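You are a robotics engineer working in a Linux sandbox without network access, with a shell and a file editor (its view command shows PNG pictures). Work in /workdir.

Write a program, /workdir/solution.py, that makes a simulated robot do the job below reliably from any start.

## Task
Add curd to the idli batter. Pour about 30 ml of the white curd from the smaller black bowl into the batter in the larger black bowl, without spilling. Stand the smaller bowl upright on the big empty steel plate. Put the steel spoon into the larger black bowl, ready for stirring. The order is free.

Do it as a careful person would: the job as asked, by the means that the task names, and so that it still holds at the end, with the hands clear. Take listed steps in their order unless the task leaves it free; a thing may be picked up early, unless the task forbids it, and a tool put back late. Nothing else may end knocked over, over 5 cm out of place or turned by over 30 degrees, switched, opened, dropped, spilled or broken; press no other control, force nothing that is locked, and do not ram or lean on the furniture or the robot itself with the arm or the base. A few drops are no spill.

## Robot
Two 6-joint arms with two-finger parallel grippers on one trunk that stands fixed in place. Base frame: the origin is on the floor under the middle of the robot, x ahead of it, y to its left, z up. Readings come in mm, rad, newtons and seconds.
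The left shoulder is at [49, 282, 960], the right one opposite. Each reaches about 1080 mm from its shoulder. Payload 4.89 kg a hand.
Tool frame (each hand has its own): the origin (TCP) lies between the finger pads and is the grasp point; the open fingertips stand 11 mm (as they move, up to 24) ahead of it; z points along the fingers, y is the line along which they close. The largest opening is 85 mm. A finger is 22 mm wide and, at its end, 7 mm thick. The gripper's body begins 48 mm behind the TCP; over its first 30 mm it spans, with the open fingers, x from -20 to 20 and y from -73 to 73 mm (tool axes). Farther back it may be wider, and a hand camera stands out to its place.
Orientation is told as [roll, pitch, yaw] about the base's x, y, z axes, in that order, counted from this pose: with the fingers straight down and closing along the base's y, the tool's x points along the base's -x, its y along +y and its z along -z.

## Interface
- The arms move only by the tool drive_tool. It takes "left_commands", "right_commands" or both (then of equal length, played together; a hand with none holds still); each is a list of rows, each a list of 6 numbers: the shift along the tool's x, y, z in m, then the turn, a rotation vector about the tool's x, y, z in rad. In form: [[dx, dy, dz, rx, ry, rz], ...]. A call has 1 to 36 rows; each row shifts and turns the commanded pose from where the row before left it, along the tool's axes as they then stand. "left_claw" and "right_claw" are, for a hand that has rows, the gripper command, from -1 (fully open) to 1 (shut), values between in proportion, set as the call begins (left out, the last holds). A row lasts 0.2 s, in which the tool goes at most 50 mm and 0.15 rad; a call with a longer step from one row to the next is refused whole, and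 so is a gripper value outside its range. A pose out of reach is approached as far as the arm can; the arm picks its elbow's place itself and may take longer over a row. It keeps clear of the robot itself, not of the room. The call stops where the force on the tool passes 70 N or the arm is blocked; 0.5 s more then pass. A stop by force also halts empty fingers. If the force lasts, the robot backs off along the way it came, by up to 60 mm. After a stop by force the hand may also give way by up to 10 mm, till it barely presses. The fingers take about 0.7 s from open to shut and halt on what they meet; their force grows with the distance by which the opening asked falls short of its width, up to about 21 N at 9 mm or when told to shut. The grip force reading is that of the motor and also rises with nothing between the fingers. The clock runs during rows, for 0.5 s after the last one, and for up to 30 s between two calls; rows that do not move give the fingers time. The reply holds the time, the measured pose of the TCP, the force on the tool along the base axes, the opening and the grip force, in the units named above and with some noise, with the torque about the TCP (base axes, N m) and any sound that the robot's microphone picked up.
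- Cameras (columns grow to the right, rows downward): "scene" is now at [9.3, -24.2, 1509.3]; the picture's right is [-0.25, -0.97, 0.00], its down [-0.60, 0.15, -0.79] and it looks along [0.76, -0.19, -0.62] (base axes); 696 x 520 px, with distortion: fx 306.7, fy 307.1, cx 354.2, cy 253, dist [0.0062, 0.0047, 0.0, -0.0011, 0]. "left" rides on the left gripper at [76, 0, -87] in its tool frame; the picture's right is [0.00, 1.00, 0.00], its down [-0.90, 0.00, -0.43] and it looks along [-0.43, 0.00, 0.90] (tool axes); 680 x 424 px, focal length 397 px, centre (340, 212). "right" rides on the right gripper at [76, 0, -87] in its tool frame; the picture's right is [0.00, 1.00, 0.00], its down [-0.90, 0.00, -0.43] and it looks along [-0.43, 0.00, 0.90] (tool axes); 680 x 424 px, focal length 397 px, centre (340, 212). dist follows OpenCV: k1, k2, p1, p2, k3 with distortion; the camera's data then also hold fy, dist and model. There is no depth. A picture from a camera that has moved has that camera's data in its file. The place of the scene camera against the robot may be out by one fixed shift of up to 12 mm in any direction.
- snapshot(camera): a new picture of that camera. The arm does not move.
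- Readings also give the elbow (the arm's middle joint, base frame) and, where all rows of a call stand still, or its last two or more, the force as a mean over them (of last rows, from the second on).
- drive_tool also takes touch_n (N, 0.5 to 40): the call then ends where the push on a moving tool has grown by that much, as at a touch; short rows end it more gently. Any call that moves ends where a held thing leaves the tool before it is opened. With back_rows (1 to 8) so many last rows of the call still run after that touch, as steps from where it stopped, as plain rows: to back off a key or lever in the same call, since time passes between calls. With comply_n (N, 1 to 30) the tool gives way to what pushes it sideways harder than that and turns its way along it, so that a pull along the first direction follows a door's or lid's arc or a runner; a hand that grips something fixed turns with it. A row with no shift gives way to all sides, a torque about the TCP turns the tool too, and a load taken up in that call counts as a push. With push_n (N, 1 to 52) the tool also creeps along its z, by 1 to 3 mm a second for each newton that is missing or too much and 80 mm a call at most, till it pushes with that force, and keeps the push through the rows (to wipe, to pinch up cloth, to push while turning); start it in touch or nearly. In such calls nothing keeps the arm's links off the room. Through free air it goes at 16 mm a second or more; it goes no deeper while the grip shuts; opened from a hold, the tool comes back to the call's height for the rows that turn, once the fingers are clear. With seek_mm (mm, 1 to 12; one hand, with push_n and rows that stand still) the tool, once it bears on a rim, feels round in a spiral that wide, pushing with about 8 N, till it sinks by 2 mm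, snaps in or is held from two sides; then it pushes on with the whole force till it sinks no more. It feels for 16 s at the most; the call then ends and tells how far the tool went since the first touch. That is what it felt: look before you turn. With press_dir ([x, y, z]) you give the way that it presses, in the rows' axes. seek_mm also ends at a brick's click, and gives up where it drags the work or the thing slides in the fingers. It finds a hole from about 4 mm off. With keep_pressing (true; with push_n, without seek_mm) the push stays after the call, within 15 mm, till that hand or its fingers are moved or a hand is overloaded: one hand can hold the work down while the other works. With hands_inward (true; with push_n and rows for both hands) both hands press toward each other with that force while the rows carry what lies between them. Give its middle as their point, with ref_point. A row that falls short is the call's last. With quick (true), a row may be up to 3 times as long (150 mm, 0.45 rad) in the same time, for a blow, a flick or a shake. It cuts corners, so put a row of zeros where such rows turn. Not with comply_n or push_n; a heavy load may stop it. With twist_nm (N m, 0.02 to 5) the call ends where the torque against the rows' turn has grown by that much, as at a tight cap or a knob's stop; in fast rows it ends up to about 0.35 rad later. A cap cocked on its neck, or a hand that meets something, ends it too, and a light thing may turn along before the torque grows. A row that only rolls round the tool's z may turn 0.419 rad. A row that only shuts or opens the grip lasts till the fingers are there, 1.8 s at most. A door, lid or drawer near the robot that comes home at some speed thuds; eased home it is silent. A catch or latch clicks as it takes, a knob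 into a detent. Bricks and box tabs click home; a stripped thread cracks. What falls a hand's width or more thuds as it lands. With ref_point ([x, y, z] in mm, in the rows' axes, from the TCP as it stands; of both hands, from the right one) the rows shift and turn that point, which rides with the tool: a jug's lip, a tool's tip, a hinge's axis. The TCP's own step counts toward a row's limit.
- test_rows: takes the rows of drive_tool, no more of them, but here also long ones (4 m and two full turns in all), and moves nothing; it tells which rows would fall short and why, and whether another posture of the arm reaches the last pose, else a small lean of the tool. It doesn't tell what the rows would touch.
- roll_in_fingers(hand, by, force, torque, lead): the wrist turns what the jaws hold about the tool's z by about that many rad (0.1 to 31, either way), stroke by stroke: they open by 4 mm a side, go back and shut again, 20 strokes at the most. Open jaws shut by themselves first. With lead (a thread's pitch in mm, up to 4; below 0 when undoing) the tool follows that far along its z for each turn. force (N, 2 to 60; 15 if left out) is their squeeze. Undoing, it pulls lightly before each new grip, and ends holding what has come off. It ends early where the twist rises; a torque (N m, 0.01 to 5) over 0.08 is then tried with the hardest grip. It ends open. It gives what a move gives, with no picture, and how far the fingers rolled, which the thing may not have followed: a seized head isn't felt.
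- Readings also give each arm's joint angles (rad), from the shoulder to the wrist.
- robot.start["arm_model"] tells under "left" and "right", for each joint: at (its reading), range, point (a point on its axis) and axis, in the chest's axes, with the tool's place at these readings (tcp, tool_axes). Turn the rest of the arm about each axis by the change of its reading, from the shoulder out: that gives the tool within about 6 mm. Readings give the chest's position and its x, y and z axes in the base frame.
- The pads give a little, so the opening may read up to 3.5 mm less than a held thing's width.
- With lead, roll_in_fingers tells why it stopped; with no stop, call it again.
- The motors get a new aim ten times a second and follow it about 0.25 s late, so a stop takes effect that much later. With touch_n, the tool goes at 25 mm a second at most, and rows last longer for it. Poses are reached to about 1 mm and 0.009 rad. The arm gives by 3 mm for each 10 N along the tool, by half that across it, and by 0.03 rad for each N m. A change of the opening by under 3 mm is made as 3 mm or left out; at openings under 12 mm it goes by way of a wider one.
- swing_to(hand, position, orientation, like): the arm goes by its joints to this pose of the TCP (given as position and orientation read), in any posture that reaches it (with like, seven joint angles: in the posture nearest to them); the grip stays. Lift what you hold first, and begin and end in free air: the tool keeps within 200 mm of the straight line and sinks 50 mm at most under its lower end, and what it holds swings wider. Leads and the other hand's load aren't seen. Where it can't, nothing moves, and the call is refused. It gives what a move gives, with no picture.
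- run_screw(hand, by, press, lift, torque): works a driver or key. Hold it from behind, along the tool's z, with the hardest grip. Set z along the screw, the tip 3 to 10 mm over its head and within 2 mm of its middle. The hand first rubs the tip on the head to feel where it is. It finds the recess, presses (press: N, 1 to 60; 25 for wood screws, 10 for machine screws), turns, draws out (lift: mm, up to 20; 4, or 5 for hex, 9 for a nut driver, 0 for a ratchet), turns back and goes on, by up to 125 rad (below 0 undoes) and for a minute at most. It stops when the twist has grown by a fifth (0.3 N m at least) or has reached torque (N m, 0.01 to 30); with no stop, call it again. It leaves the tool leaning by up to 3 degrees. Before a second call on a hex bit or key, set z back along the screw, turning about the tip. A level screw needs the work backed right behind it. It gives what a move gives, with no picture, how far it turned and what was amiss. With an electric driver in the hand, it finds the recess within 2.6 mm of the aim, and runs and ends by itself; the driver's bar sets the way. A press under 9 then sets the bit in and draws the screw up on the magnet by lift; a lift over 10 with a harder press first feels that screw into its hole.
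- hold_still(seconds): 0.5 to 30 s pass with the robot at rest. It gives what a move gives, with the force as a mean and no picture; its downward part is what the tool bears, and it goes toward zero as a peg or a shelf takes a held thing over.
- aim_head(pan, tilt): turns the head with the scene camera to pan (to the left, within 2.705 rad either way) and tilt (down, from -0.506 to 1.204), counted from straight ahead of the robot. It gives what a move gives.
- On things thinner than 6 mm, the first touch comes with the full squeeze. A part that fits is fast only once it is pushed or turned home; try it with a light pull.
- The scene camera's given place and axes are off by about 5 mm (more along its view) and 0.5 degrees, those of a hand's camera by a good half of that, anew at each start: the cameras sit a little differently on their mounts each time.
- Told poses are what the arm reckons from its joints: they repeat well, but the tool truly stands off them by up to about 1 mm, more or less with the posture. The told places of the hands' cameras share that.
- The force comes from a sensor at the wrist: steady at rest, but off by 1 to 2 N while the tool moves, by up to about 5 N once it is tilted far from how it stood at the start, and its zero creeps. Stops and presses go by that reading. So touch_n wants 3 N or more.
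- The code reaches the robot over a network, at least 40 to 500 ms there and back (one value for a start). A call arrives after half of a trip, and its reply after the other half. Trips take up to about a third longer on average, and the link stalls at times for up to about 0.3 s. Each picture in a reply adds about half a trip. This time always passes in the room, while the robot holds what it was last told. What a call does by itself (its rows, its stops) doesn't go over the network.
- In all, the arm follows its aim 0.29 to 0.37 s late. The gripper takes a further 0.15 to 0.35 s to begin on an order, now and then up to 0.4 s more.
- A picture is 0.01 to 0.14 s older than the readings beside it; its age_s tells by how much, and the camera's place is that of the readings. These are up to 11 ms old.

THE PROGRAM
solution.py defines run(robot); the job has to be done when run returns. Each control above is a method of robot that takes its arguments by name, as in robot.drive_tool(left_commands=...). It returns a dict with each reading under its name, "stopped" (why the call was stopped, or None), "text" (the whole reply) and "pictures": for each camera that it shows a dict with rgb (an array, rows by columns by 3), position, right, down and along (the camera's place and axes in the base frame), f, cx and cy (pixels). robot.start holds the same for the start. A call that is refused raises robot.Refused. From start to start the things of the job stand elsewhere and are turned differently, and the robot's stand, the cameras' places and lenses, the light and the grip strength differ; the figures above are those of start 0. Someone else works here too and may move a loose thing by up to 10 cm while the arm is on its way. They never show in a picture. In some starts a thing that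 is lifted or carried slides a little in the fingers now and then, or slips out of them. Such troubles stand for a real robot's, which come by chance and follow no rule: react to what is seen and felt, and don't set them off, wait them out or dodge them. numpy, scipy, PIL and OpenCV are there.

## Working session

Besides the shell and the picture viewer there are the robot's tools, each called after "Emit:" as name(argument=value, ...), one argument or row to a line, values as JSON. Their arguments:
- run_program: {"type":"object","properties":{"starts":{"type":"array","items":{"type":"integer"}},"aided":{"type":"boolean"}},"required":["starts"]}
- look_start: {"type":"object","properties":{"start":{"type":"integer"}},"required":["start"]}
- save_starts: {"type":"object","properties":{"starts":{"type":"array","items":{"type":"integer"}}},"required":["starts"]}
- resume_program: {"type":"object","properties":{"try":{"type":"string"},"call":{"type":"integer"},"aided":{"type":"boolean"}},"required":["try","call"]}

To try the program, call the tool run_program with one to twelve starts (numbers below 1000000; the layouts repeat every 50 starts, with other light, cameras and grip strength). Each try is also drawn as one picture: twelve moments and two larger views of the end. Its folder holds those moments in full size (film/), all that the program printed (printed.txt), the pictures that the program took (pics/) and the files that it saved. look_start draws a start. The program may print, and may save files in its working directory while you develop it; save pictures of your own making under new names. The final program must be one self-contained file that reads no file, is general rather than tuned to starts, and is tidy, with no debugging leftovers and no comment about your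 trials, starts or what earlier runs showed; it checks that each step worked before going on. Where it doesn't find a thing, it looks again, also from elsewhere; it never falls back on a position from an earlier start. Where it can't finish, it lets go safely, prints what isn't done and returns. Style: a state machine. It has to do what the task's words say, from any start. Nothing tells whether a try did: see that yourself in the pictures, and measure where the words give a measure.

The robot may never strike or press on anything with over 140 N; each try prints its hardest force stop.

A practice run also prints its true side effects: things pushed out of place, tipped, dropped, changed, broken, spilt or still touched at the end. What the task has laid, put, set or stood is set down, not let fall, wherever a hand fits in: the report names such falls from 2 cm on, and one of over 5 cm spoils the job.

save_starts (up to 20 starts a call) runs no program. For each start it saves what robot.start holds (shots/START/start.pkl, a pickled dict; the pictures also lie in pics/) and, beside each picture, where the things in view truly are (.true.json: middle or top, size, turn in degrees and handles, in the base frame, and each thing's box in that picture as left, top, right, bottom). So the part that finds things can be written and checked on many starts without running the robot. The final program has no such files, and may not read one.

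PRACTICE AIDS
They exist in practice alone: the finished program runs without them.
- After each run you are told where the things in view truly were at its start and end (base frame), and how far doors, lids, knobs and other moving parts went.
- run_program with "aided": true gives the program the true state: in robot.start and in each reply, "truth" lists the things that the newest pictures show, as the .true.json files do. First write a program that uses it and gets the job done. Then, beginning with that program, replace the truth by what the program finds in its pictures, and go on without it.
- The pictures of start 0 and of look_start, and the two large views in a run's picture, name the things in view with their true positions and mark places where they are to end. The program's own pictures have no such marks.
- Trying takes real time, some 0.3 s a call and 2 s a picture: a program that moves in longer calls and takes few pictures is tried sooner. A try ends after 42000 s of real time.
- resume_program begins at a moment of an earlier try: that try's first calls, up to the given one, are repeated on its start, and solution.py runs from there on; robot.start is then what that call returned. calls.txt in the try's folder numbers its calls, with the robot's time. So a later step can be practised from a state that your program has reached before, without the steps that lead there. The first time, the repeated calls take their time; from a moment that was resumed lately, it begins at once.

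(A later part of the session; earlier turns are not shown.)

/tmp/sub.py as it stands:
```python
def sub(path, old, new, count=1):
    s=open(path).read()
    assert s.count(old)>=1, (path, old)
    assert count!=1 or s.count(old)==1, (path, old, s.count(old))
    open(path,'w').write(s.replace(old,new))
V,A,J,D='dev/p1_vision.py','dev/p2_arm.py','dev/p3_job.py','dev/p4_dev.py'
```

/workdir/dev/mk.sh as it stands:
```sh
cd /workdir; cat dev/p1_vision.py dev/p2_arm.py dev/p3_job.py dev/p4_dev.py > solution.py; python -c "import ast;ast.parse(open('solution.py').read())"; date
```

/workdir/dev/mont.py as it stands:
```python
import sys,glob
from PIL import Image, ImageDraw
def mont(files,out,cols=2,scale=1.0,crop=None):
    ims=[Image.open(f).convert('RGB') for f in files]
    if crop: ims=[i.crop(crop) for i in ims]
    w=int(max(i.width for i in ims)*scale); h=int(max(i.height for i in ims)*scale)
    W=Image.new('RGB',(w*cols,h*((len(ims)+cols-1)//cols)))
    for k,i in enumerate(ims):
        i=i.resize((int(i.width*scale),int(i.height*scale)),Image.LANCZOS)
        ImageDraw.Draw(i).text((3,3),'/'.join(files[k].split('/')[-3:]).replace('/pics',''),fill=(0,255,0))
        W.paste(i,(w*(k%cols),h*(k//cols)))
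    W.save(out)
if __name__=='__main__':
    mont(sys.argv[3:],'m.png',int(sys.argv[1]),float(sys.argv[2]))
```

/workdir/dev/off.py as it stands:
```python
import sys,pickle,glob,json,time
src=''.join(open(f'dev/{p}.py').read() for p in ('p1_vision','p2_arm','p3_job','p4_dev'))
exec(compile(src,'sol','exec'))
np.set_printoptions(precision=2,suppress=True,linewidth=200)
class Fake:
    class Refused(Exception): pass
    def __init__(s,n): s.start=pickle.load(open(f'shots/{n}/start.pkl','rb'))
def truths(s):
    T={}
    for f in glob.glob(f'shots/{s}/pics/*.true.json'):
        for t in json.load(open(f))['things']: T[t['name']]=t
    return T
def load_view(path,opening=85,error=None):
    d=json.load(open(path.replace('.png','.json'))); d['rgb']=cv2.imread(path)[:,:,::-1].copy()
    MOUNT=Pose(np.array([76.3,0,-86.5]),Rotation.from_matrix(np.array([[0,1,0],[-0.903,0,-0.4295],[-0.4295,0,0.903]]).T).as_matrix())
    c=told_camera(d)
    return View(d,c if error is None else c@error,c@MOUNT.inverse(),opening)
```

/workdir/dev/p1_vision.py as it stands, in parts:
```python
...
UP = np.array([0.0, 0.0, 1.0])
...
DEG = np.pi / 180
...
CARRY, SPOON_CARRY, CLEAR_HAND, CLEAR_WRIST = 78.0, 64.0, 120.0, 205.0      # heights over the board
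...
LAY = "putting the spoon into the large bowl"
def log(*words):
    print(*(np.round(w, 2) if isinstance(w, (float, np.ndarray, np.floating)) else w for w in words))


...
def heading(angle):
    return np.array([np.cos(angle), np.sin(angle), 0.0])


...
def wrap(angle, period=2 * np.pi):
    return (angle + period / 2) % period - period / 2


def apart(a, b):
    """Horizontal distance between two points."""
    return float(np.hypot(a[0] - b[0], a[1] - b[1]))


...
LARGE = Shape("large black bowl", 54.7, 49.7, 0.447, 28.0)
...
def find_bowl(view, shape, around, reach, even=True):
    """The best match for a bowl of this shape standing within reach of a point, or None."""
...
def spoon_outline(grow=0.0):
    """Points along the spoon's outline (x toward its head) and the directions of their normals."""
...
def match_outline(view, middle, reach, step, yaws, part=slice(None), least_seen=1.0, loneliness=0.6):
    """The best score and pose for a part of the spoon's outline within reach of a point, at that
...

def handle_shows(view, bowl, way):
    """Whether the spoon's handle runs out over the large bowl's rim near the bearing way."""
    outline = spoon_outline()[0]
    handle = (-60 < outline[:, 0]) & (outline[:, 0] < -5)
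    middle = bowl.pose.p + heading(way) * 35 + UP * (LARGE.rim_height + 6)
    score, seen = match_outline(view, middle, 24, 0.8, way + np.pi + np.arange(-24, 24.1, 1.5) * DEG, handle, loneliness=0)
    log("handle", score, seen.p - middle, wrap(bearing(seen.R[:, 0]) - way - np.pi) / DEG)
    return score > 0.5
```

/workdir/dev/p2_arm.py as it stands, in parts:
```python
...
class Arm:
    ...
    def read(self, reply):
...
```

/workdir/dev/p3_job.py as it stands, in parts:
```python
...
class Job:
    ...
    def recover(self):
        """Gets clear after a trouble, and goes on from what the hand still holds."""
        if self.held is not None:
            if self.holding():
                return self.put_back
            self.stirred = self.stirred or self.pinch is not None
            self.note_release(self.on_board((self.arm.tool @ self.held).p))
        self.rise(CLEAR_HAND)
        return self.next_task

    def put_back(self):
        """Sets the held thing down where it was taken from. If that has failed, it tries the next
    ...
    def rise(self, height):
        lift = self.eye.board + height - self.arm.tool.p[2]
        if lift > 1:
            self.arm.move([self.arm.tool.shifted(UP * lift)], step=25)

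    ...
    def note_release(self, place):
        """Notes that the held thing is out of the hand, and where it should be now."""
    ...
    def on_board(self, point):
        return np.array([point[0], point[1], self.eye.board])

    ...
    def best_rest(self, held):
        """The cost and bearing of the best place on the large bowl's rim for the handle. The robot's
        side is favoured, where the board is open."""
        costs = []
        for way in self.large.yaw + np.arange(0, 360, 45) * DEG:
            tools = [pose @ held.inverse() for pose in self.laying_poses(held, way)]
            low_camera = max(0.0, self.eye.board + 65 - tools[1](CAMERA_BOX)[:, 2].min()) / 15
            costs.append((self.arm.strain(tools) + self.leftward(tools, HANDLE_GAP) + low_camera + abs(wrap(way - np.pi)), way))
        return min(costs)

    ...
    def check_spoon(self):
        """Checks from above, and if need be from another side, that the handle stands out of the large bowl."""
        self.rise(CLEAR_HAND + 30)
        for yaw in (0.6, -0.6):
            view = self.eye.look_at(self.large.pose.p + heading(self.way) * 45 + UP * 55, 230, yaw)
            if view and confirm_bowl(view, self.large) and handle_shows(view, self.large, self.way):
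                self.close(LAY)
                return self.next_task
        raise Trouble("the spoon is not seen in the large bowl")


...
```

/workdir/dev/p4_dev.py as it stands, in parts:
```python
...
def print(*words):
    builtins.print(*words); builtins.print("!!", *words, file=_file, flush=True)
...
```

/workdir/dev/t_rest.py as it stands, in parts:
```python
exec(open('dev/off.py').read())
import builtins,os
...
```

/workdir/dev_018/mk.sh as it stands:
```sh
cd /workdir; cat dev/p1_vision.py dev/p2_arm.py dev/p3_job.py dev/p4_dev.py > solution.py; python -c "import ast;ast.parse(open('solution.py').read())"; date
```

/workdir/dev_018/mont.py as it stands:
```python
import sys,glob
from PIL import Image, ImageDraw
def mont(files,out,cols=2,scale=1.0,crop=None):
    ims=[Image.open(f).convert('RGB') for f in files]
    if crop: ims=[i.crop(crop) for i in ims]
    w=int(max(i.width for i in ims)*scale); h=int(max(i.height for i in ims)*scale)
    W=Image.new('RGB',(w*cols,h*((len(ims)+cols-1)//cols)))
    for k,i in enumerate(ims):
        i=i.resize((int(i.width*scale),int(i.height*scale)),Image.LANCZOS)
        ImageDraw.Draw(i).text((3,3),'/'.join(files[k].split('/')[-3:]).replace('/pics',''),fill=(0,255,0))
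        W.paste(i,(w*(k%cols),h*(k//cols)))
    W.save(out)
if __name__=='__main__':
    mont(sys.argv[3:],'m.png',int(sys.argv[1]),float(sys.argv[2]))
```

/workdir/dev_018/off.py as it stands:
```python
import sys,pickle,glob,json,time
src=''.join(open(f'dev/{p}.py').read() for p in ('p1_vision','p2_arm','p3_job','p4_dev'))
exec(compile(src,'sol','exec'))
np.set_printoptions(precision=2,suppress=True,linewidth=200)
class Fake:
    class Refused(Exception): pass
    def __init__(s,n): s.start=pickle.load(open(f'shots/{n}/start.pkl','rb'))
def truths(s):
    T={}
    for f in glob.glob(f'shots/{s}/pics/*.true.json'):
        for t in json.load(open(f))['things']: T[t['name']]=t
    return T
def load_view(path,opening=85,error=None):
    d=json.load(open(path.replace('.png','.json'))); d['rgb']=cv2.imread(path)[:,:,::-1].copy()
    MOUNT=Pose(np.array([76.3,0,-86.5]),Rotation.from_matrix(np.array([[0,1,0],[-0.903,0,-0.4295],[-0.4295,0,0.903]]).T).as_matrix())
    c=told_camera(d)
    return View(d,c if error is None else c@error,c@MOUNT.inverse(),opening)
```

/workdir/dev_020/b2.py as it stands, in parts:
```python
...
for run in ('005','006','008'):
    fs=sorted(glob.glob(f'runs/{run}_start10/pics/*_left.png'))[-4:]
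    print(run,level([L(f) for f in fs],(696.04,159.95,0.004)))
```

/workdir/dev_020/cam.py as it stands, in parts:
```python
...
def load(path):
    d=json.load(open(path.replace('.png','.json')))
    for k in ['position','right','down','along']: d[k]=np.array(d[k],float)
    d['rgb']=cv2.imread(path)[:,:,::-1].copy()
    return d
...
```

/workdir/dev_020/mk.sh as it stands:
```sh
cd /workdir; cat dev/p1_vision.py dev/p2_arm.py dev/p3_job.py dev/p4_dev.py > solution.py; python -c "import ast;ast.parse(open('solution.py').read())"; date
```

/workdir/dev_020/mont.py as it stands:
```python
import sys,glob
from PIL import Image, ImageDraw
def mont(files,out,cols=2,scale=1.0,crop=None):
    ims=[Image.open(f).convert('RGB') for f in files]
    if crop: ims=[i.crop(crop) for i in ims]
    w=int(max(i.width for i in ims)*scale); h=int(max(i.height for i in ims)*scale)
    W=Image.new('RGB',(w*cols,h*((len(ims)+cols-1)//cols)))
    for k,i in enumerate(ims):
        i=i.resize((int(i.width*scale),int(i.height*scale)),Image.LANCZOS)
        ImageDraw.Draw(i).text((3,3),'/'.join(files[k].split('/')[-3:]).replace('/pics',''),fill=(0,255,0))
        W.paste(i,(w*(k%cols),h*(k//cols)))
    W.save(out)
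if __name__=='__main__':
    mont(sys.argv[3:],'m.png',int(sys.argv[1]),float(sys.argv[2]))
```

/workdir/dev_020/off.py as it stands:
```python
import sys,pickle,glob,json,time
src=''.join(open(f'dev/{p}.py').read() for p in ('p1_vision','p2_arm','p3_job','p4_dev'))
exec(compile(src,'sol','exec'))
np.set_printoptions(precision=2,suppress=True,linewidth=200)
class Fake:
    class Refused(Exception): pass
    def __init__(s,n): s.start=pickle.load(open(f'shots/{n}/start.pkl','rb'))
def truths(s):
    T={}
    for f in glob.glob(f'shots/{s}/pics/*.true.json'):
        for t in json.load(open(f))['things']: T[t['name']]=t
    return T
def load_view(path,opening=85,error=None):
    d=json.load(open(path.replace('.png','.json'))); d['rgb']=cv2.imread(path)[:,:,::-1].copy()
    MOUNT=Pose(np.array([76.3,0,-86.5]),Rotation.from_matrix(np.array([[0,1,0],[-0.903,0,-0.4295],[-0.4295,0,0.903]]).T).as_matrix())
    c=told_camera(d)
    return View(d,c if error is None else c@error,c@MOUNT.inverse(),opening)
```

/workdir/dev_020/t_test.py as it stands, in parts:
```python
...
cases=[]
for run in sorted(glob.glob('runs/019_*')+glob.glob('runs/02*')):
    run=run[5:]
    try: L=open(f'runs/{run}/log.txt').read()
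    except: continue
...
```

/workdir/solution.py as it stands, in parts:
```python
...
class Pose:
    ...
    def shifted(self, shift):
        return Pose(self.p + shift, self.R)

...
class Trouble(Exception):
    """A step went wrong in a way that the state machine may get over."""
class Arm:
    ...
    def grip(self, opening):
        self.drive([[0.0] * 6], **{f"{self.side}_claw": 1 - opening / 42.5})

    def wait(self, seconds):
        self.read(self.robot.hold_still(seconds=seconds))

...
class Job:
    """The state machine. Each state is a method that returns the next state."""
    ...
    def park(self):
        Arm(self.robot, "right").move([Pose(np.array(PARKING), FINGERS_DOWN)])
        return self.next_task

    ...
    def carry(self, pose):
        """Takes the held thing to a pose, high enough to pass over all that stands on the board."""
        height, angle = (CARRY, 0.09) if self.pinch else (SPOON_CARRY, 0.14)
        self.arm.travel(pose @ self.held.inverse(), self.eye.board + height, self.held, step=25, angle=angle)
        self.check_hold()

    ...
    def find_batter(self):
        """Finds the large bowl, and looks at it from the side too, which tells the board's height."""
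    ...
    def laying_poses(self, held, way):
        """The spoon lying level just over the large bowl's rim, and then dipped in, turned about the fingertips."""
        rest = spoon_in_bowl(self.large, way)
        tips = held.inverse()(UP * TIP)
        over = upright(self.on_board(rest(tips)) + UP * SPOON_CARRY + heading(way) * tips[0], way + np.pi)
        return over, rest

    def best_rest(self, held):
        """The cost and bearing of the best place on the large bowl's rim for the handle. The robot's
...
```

```bash
cd /workdir; cat > /tmp/e.py <<'EOF'
exec(open('/tmp/sub.py').read())
sub(J,"for way in self.large.yaw + np.arange(0, 360, 45) * DEG:","for way in np.arange(90, 271, 10) * DEG:")
sub(J,"+ low_camera + abs(wrap(way - np.pi)), way))","+ low_camera + 2 * abs(way - np.pi), way))")
s=open(V).read()
a=s.index('def handle_shows')
s=s[:a]+'''def spoon_dips(view, bowl, way):
    """Whether the spoon's handle runs out over the large bowl's rim near the bearing way, with its head under the batter."""
    along = spoon_outline()[0][:, 0]
    yaws = way + np.pi + np.arange(-24, 24.1, 1.5) * DEG
    over_rim = bowl.pose.p + UP * (LARGE.rim_height + 6)
    handle, _ = match_outline(view, over_rim + heading(way) * 35, 24, 0.8, yaws, (-60 < along) & (along < -5), loneliness=0)
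    head, seen = match_outline(view, over_rim + heading(way) * 75, 30, 0.8, yaws, along > 28, loneliness=0)
    log("handle", handle, "head", head, seen.p - over_rim)
    return handle > 0.5 and head < 0.55
'''
open(V,'w').write(s)
sub(J,"handle_shows(view","spoon_dips(view")
sub(J,'''            self.note_release(self.on_board((self.arm.tool @ self.held).p))
        self.rise(CLEAR_HAND)
''','''            self.note_release(self.on_board((self.arm.tool @ self.held).p))
            if self.open_tasks == [LAY] and apart(self.spoon.p, self.large.pose.p) < 100:
                return self.check_spoon
        self.rise(CLEAR_HAND)
''')
EOF
python /tmp/e.py; cat > dev/t_dip.py <<'EOF'
exec(open('dev/off.py').read())
import builtins,re
P=builtins.print; log=lambda *w: P(*(np.round(x,2) if not isinstance(x,str) else x for x in w),end=' ') if w[0]=='handle' else None
out=[]
for run in sorted(glob.glob('runs/019_*')+glob.glob('runs/02*')):
    L=open(run+'/log.txt').read()
    m=re.findall(r'\nrest ([-\d.]+)',L) or re.findall(r'DROP \d+ way (\d+)',L)
    if not m or ('handle' not in L and 'DROP' not in L) : continue
    way=float(m[-1])*DEG; x,y,z=map(float,re.findall(r'learn large \[(.*?)\]',L)[-1].split())
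    f=sorted(glob.glob(run+'/pics/*_left.png'))[-1]; v=load_view(f,85)
    b=find_bowl(v,LARGE,np.array([x,y,z]),40)
    if b is None: P(run,'no bowl'); continue
    P(run,round(way/DEG),end=' '); P(spoon_dips(v,b,way))
    im=cv2.resize(cv2.imread(f),None,fx=.55,fy=.55); cv2.putText(im,run[5:],(5,18),0,.55,(0,255,255),2); out.append(im)
out=out[-16:]
while len(out)%4: out.append(out[0]*0)
cv2.imwrite('m.png',np.vstack([np.hstack(out[k:k+4]) for k in range(0,len(out),4)]))
EOF
python dev/t_dip.py
```

```text
runs/019_start11 57 handle 0.95 head 0.52 [48.18 72.55  0.  ] True
runs/019_start12 65 handle 0.94 head 0.49 [38.9  54.95  0.  ] True
runs/019_start13 102 handle 0.93 head 0.5 [-7.67 64.23  0.  ] True
runs/019_start14 92 handle 0.97 head 0.43 [ 4.92 65.75  0.  ] True
runs/019_start7 79 handle 0.93 head 0.43 [ 1.01 70.04  0.  ] True
runs/019_start8 122 handle 0.91 head 0.54 [-14.1   50.98   0.  ] True
runs/020_start15 90 handle 0.96 head 0.41 [-7.95 64.2   0.  ] True
runs/020_start16 42 handle 0.84 head 0.48 [52.81 28.32  0.  ] True
runs/020_start17 66 handle 0.93 head 0.5 [30.39 59.54  0.  ] True
runs/020_start2 172 handle 0.92 head 0.43 [-71.47  27.66   0.  ] True
runs/020_start60 180 handle 0.86 head 0.48 [-73.   -22.98   0.  ] True
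runs/021_start15 225 handle 0.41 head 0.56 [-38.23 -57.43   0.  ] False
runs/021_start18 184 handle 0.82 head 0.72 [-81.62  -7.23   0.  ] False
runs/021_start19 222 handle 0.7 head 0.55 [-33.74 -49.78   0.  ] False
```

View /workdir/m.png

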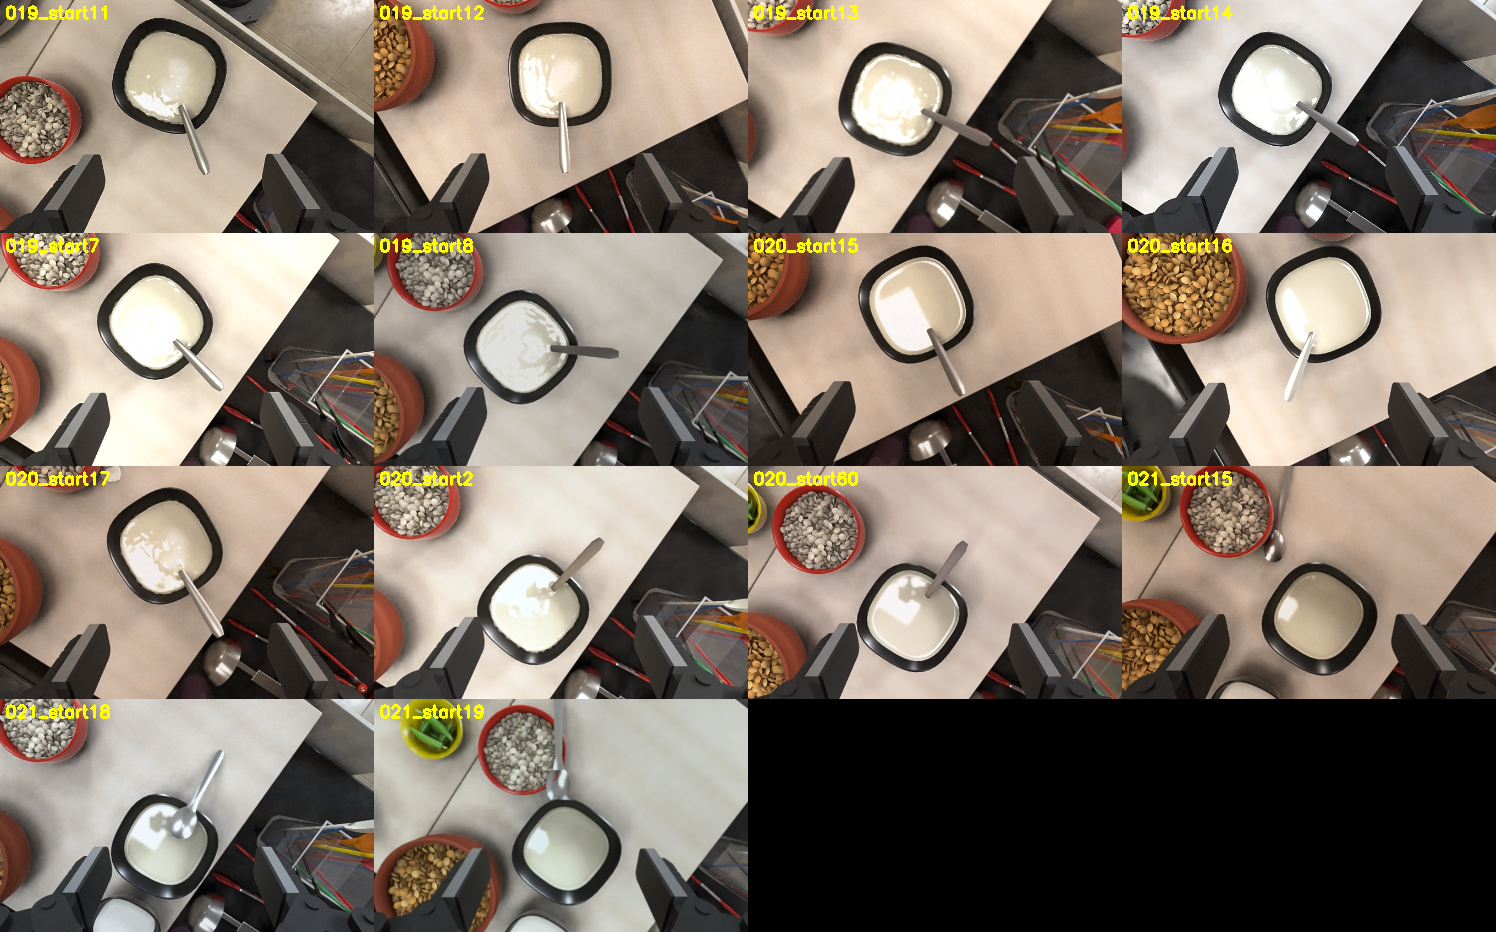

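```bash
cd /workdir; cat > /tmp/e.py <<'EOF'
exec(open('/tmp/sub.py').read())
sub(V,"return handle > 0.5 and head < 0.55","return handle > 0.72 and head < 0.63")
EOF
python /tmp/e.py; cat > dev/p5_stage.py <<'EOF'
def run(robot):
    job = Job(robot)
    job.open_tasks = [LAY]
    job.park(); job.find_batter()
    job.park = lambda: job.next_task
    lay = job.lay_spoon
    todo = [18] if job.large.pose.p[0] < 760 else []
    def lay_spoon():
        if not todo:
            return lay()
        back = todo.pop(0)
        cost, job.way = job.best_rest(job.held)
        over = job.laying_poses(job.held, job.way)[0]
        job.carry(over.shifted(heading(job.way) * back))
        job.arm.grip(20); job.arm.wait(1); job.arm.grip(0)
        raise Trouble("STAGED DROP")
    job.lay_spoon = lay_spoon
    job.run()
EOF
sh dev/mk.sh; cat dev/p5_stage.py >> solution.py
```

```text
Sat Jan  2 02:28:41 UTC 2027
```

Emit:
run_program(
  starts=[4,15,16,19],
  aided=true,
)

```text
start 4: the program ran to its end; ended at 100 s after 46 calls; force stops 0; side effects: none; picture: runs/022_start4/film.png
truly, at the start (base frame, mm): small black bowl middle [885.0, 283.0, 890.0], turned -86.0 degrees; large black bowl middle [738.0, 247.0, 894.0], turned 53.0 degrees; large steel plate middle [625.0, -140.0, 880.0], turned -90.0 degrees; steel spoon middle [608.0, 240.0, 872.0], turned -73.0 degrees; long spoon middle [643.0, 414.0, 880.0], turned -142.0 degrees; drink stirrer middle [648.0, 419.0, 884.0], turned 179.0 degrees; long spoon middle [643.0, 468.0, 880.0], turned 152.0 degrees; long spoon middle [648.0, 444.0, 870.0], turned -163.0 degrees; long spoon middle [642.0, 498.0, 880.0], turned 164.0 degrees; drink stirrer middle [702.0, 468.0, 898.0], turned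 11.0 degrees; long spoon middle [652.0, 483.0, 861.0], turned -161.0 degrees; long spoon middle [691.0, 419.0, 875.0], turned -21.0 degrees; long spoon middle [692.0, 448.0, 874.0], turned -29.0 degrees; long spoon middle [697.0, 506.0, 880.0], turned 28.0 degrees; green chilli middle [755.0, -36.0, 891.0], turned 83.0 degrees; small spoon middle [647.0, 530.0, 823.0], turned -179.0 degrees
truly, at the end (base frame, mm): small black bowl middle [885.0, 283.0, 890.0], turned -86.0 degrees; large black bowl middle [734.0, 241.0, 894.0], turned 47.0 degrees; large steel plate middle [625.0, -140.0, 880.0], turned -90.0 degrees; steel spoon middle [696.0, 247.0, 909.0], turned -35.0 degrees; green chilli middle [755.0, -36.0, 891.0], turned 83.0 degrees; red bowl middle [725.0, 67.0, 888.0], turned -90.0 degrees; green chilli middle [752.0, -38.0, 876.0], turned 93.0 degrees; green chilli middle [763.0, -26.0, 882.0], turned -5.0 degrees; green chilli middle [762.0, -48.0, 884.0], turned 176.0 degrees; yellow dish middle [762.0, -39.0, 881.0], turned -90.0 degrees; green chilli middle [761.0, -38.0, 876.0], turned 90.0 degrees; green chilli middle [776.0, -35.0, 890.0], turned -85.0 degrees
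lay_spoon: STAGED DROP
put_back: the left hand did not get where it should (stopped in row 10 (left hand): the held thing left the tool; the commanded pose is now the measured one)
Not done: putting the spoon into the large bowl.

start 15: the program ran to its end; ended at 188 s after 74 calls; force stops 0; side effects: none; picture: runs/022_start15/film.png
truly, at the start (base frame, mm): small black bowl middle [961.0, 209.0, 890.0], turned 7.0 degrees; large black bowl middle [815.0, 213.0, 894.0], turned 180.0 degrees; large steel plate middle [675.0, -140.0, 880.0], turned -90.0 degrees; steel spoon middle [657.0, 270.0, 872.0], turned -42.0 degrees; long spoon middle [693.0, 414.0, 880.0], turned -142.0 degrees; drink stirrer middle [698.0, 419.0, 884.0], turned 179.0 degrees; long spoon middle [693.0, 468.0, 880.0], turned 152.0 degrees; long spoon middle [698.0, 444.0, 870.0], turned -163.0 degrees; long spoon middle [692.0, 498.0, 880.0], turned 164.0 degrees; long spoon middle [741.0, 419.0, 875.0], turned -21.0 degrees; drink stirrer middle [752.0, 468.0, 898.0], turned 11.0 degrees; long spoon middle [702.0, 483.0, 861.0], turned -161.0 degrees; long spoon middle [742.0, 448.0, 874.0], turned -29.0 degrees; long spoon middle [747.0, 506.0, 880.0], turned 28.0 degrees; cutlery caddy middle [720.0, 478.0, 834.0], turned -90.0 degrees; small spoon middle [697.0, 530.0, 823.0], turned -179.0 degrees
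truly, at the end (base frame, mm): small black bowl middle [961.0, 209.0, 890.0], turned 7.0 degrees; large black bowl middle [814.0, 212.0, 894.0], turned 177.0 degrees; large steel plate middle [675.0, -140.0, 880.0], turned -90.0 degrees; red bowl middle [775.0, 67.0, 888.0], turned -90.0 degrees; green chilli middle [802.0, -38.0, 876.0], turned 93.0 degrees; green chilli middle [813.0, -26.0, 882.0], turned -5.0 degrees; yellow dish middle [812.0, -39.0, 881.0], turned -90.0 degrees
lay_spoon: the left hand did not get where it should (it fell short)
recover: the left hand did not get where it should (it fell short)
grip_spoon: the spoon is not where it was
grip_spoon: the spoon is not where it was
Not done: putting the spoon into the large bowl.

start 16: the program ran to its end; ended at 112 s after 51 calls; force stops 0; side effects: none; picture: runs/022_start16/film.png
truly, at the start (base frame, mm): small black bowl middle [823.0, 199.0, 890.0], turned -78.0 degrees; large black bowl middle [790.0, 72.0, 894.0], turned -93.0 degrees; large steel plate middle [625.0, -240.0, 880.0], turned -90.0 degrees; steel spoon middle [682.0, 147.0, 872.0], turned -99.0 degrees; long spoon middle [643.0, 314.0, 880.0], turned -142.0 degrees; drink stirrer middle [648.0, 319.0, 884.0], turned 179.0 degrees; long spoon middle [643.0, 368.0, 880.0], turned 152.0 degrees; green chilli middle [755.0, -136.0, 891.0], turned 83.0 degrees; long spoon middle [648.0, 344.0, 870.0], turned -163.0 degrees; long spoon middle [642.0, 398.0, 880.0], turned 164.0 degrees; green chilli middle [762.0, -148.0, 884.0], turned 176.0 degrees; green chilli middle [752.0, -138.0, 876.0], turned 93.0 degrees; green chilli middle [763.0, -126.0, 882.0], turned -5.0 degrees; yellow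 dish middle [762.0, -139.0, 881.0], turned -90.0 degrees; green chilli middle [776.0, -135.0, 890.0], turned -85.0 degrees; green chilli middle [761.0, -138.0, 876.0], turned 90.0 degrees
truly, at the end (base frame, mm): small black bowl middle [823.0, 199.0, 890.0], turned -78.0 degrees; large black bowl middle [790.0, 72.0, 894.0], turned -93.0 degrees; large steel plate middle [625.0, -240.0, 880.0], turned -90.0 degrees; steel spoon middle [762.0, 53.0, 906.0], turned 34.0 degrees; red bowl middle [725.0, -33.0, 888.0], turned -90.0 degrees; green chilli middle [755.0, -136.0, 891.0], turned 83.0 degrees; green chilli middle [763.0, -126.0, 882.0], turned -5.0 degrees; green chilli middle [752.0, -138.0, 876.0], turned 93.0 degrees; green chilli middle [762.0, -148.0, 884.0], turned 176.0 degrees; green chilli middle [776.0, -135.0, 890.0], turned -85.0 degrees; yellow dish middle [762.0, -139.0, 881.0], turned -90.0 degrees; green chilli middle [761.0, -138.0, 876.0], turned 90.0 degrees; green chilli middle [772.0, -139.0, 876.0], turned 90.0 degrees
lay_spoon: the left hand did not get where it should (it fell short)
recover: the left hand did not get where it should (it fell short)
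recover: the left hand did not get where it should (it fell short)
recover: the left hand did not get where it should (it fell short)
Not done: putting the spoon into the large bowl.

start 19: the program ran to its end; ended at 106 s after 47 calls; force stops 0; side effects: none; picture: runs/022_start19/film.png
truly, at the start (base frame, mm): small black bowl middle [913.0, 162.0, 890.0], turned 91.0 degrees; large black bowl middle [790.0, 122.0, 894.0], turned -93.0 degrees; large steel plate middle [625.0, -190.0, 880.0], turned -90.0 degrees; steel spoon middle [607.0, 115.0, 872.0], turned -14.0 degrees; long spoon middle [643.0, 364.0, 880.0], turned -142.0 degrees; drink stirrer middle [648.0, 369.0, 884.0], turned 179.0 degrees; green chilli middle [755.0, -86.0, 891.0], turned 83.0 degrees; long spoon middle [643.0, 418.0, 880.0], turned 152.0 degrees; green chilli middle [762.0, -98.0, 884.0], turned 176.0 degrees; green chilli middle [752.0, -88.0, 876.0], turned 93.0 degrees; long spoon middle [648.0, 394.0, 870.0], turned -163.0 degrees; green chilli middle [763.0, -76.0, 882.0], turned -5.0 degrees; yellow dish middle [762.0, -89.0, 881.0], turned -90.0 degrees; green chilli middle [761.0, -88.0, 876.0], turned 90.0 degrees; green chilli middle [776.0, -85.0, 890.0], turned -85.0 degrees; long spoon middle [642.0, 448.0, 880.0], turned 164.0 degrees
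truly, at the end (base frame, mm): small black bowl middle [913.0, 162.0, 890.0], turned 91.0 degrees; large black bowl middle [789.0, 121.0, 894.0], turned -96.0 degrees; large steel plate middle [625.0, -190.0, 880.0], turned -90.0 degrees; red bowl middle [725.0, 17.0, 888.0], turned -90.0 degrees; green chilli middle [755.0, -86.0, 891.0], turned 83.0 degrees; green chilli middle [763.0, -76.0, 882.0], turned -5.0 degrees; green chilli middle [752.0, -88.0, 876.0], turned 93.0 degrees; green chilli middle [762.0, -98.0, 884.0], turned 176.0 degrees; yellow dish middle [762.0, -89.0, 881.0], turned -90.0 degrees; green chilli middle [776.0, -85.0, 890.0], turned -85.0 degrees; green chilli middle [761.0, -88.0, 876.0], turned 90.0 degrees; green chilli middle [772.0, -89.0, 876.0], turned 90.0 degrees
check_spoon: the left hand did not get where it should (it fell short)
Not done: putting the spoon into the large bowl.
```

```bash
cd /workdir; for s in 4 15 16 19; do echo == $s; awk '/grip_spoon/{f=1} f' runs/022_start$s/log.txt | cut -c1-150 | head -34; done; sed -n 20,40p runs/022_start16/calls.txt
```

```text
== 4
[23] grip_spoon
spoon plans [ 1.53  1.    1.16 -1.  ]
spoon 0.57 [-2.   0.4  4. ]
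spoon 0.56 [-1.2  1.2  4. ]
stopped: stopped in row 13 (left hand): the force on the tool changed by as muc
touch True [-0.36  0.31 -0.37] [-0.2 -0.3  0.8]
shut [-0.36  0.31 -0.07] [0.1 0.1 1.1] 9.6
[42] lay_spoon
!! lay_spoon: STAGED DROP
[51] recover
[51] put_back
stopped: stopped in row 10 (left hand): the held thing left the tool; the comma
!! put_back: the left hand did not get where it should (stopped in row 10 (left hand): the held thing left the tool; the commanded pose is now the mea
[53] recover
[55] next_task
[55] find_spoon
learn large [734.74 241.13 868.36] level 34.37 115 116 0.94
spoon 0.4 [-0.4  4.4  4. ]
spoon 0.4 [-0.4 -0.4  4. ]
spoon 0.36 [2.  5.2 4. ]
spoon 0.26 [-1.2 -0.4  4. ]
spoon 0.45 [ 0.4 -2.   4. ]
spoon 0.3 [ 2.8 -0.4  4. ]
spoon 0.33 [ 1.2 -1.2  4. ]
spoon 0.19 [1.2 3.6 4. ]
spoon 0.32 [-2.  -2.8  4. ]
[100] give_up
[100] recover
[100] next_task
[100] finish
!! Not done: putting the spoon into the large bowl.
== 15
[26] grip_spoon
spoon plans [ 3.31  1.    3.66 -1.  ]
spoon 0.67 [-1.2  0.4  4. ]
spoon 0.66 [-1.2  0.4  4. ]
stopped: stopped in row 14 (left hand): the force on the tool changed by as muc
touch True [-0.01  0.52 -0.17] [0.  0.1 0.9]
shut [-0.01  0.52  0.13] [-0.2  0.2  0.9] 9.4
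[51] lay_spoon
rest 210.0 1.86
confirm large [-0.15  0.21  0.  ] 33.25 57 57 1.0 1.0
laid [-0.3  1.3  1.6] 9.4
!! lay_spoon: the left hand did not get where it should (it fell short)
[69] recover
!! recover: the left hand did not get where it should (it fell short)
[71] recover
[73] next_task
[73] find_spoon
learn large [814.2  211.55 868.08] level 34.29 118 116 0.94
spoon 0.25 [0.4 0.4 4. ]
spoon 0.29 [4.4 2.  4. ]
spoon 0.29 [-0.4  2.8  4. ]
spoon 0.45 [-1.2 -1.2  4. ]
[99] grip_spoon
spoon plans [ 3.88  1.    2.07 -1.  ]
spoon 0.32 [-0.4  4.4  4. ]
!! grip_spoon: the spoon is not where it was
[104] recover
[107] next_task
[107] find_spoon
learn large [814.19 211.58 868.09] level 34.28 118 116 0.94
spoon 0.26 [-0.4  2.8  4. ]
spoon 0.3 [-1.2 -3.6  4. ]
spoon 0.35 [4.4 1.2 4. ]
spoon 0.47 [-1.2  2.   4. ]
== 16
[24] grip_spoon
spoon plans [ 3.79  1.    4.87 -1.  ]
spoon 0.72 [ 0.4 -1.2  4. ]
spoon 0.64 [-2.   0.4  4. ]
stopped: stopped in row 14 (left hand): the force on the tool changed by as muc
touch True [-0.07  0.06 -0.72] [ 0.  -0.4  0.8]
shut [ 0.03 -0.04 -0.42] [ 0.5 -0.4  1.3] 9.2
[44] lay_spoon
rest 210.0 2.08
confirm large [ 0.04  0.14 -0.34] 33.21 54 60 0.95 1.0
laid [ 0.2 -1.9  0.5] 9.2
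!! lay_spoon: the left hand did not get where it should (it fell short)
[58] recover
!! recover: the left hand did not get where it should (it fell short)
[60] recover
!! recover: the left hand did not get where it should (it fell short)
[61] recover
!! recover: the left hand did not get where it should (it fell short)
[62] recover
[63] next_task
[63] find_spoon
learn large [790.64  72.34 869.13] level 34.21 116 116 0.92
spoon 0.27 [-3.6 -3.6  4. ]
spoon 0.39 [-0.4  3.6  4. ]
spoon 0.33 [ 1.2 -2.8  4. ]
spoon 0.25 [-4.4  3.6  4. ]
spoon 0.39 [ 2.8 -4.4  4. ]
spoon 0.3 [1.2 0.4 4. ]
spoon 0.39 [ 3.6 -4.4  4. ]
spoon 0.2 [ 1.2 -5.2  4. ]
spoon 0.32 [-2.8  4.4  4. ]
[112] give_up
[112] recover
[112] next_task
== 19
[24] grip_spoon
spoon plans [  inf  1.    1.29 -1.  ]
spoon 0.77 [-0.4 -2.   4. ]
spoon 0.76 [ 2.  -0.4  4. ]
stopped: stopped in row 13 (left hand): the force on the tool changed by as muc
touch True [-0.49 -0.27  0.84] [0.1 0.2 1.1]
shut [-0.49 -0.17  1.14] [0.  0.2 0.8] 9.2
[43] lay_spoon
rest 210.0 1.29
confirm large [-0.01  0.48 -0.17] 33.53 21 19 1.0 1.0
laid [ 0.5 -0.3  0. ] 9.2
[55] check_spoon
!! check_spoon: the left hand did not get where it should (it fell short)
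[56] recover
[58] next_task
[58] find_spoon
learn large [788.74 120.96 866.96] level 34.49 115 116 0.93
spoon 0.23 [-2.8  0.4  4. ]
spoon 0.38 [ 1.2 -5.2  4. ]
spoon 0.3 [0.4 2.8 4. ]
spoon 0.2 [ 0.4 -1.2  4. ]
spoon 0.39 [-5.2  1.2  4. ]
spoon 0.35 [-5.2  0.4  4. ]
spoon 0.37 [1.2 0.4 4. ]
spoon 0.24 [ 2.  -1.2  4. ]
spoon 0.32 [-2.  -1.2  4. ]
[105] give_up
[105] recover
[105] next_task
[105] finish
!! Not done: putting the spoon into the large bowl.
20 43.5 s drive_tool
21 51.6 s drive_tool
22 52.6 s drive_tool
23 52.8 s snapshot
24 55.4 s drive_tool
25 57.0 s drive_tool
26 58.4 s drive_tool
27 59.5 s drive_tool
28 60.7 s drive_tool
29 61.9 s drive_tool
30 63.2 s drive_tool
31 71.3 s drive_tool
32 72.2 s drive_tool
33 72.4 s snapshot
34 76.8 s drive_tool
35 77.0 s snapshot
36 80.1 s drive_tool
37 80.3 s snapshot
38 85.0 s drive_tool
39 85.2 s snapshot
40 88.8 s drive_tool
```

```bash
cd /workdir; python dev/mont.py 3 0.75 $(ls runs/022_start16/pics/*_left.png | tail -n +9| head -3) $(ls runs/022_start15/pics/*_left.png | tail -n +9| head -3) $(ls runs/022_start19/pics/*_left.png | tail -n +9| head -3)  $(ls runs/022_start4/pics/*_left.png | tail -n +8| head -3); python - <<'EOF'
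import pickle,numpy as np
m=pickle.load(open('/workdir/shots/0/start.pkl','rb'))['arm_model']['left']
for k,v in m.items(): print(k,np.round(v,2).tolist())
EOF
```

```text
at [0.08, 0.02, 0.0, 1.45, 1.47, 1.57, 0.08]
range [[-2.97, 2.97], [-1.66, 1.95], [0.0, 0.0], [0.03, 2.86], [-1.15, 4.76], [-2.97, 2.97], [-3.05, 3.05]]
point [[60.0, 420.0, 0.0], [49.0, 282.4, 0.0], [49.0, 282.4, 0.0], [67.4, 412.4, 424.9], [456.4, 381.4, 462.9], [446.3, 254.8, 462.9], [546.0, 246.8, 362.9]]
axis [[0.0, 0.0, -1.0], [0.08, 1.0, 0.0], [0.0, 0.0, 0.0], [0.08, 1.0, 0.0], [-0.08, -1.0, 0.0], [1.0, -0.08, 0.0], [-0.0, 0.0, 1.0]]Traceback (most recent call last):
  File "<stdin>", line 3, in <module>
    return _wrapfunc(a, 'round', decimals=decimals, out=out)
    return _wrapit(obj, method, *args, **kwds)
    result = getattr(arr, method)(*args, **kwds)
numpy._core._exceptions._UFuncOutputCastingError: Cannot cast ufunc 'multiply' output from dtype('float64') to dtype('bool') with casting rule 'same_kind'
```

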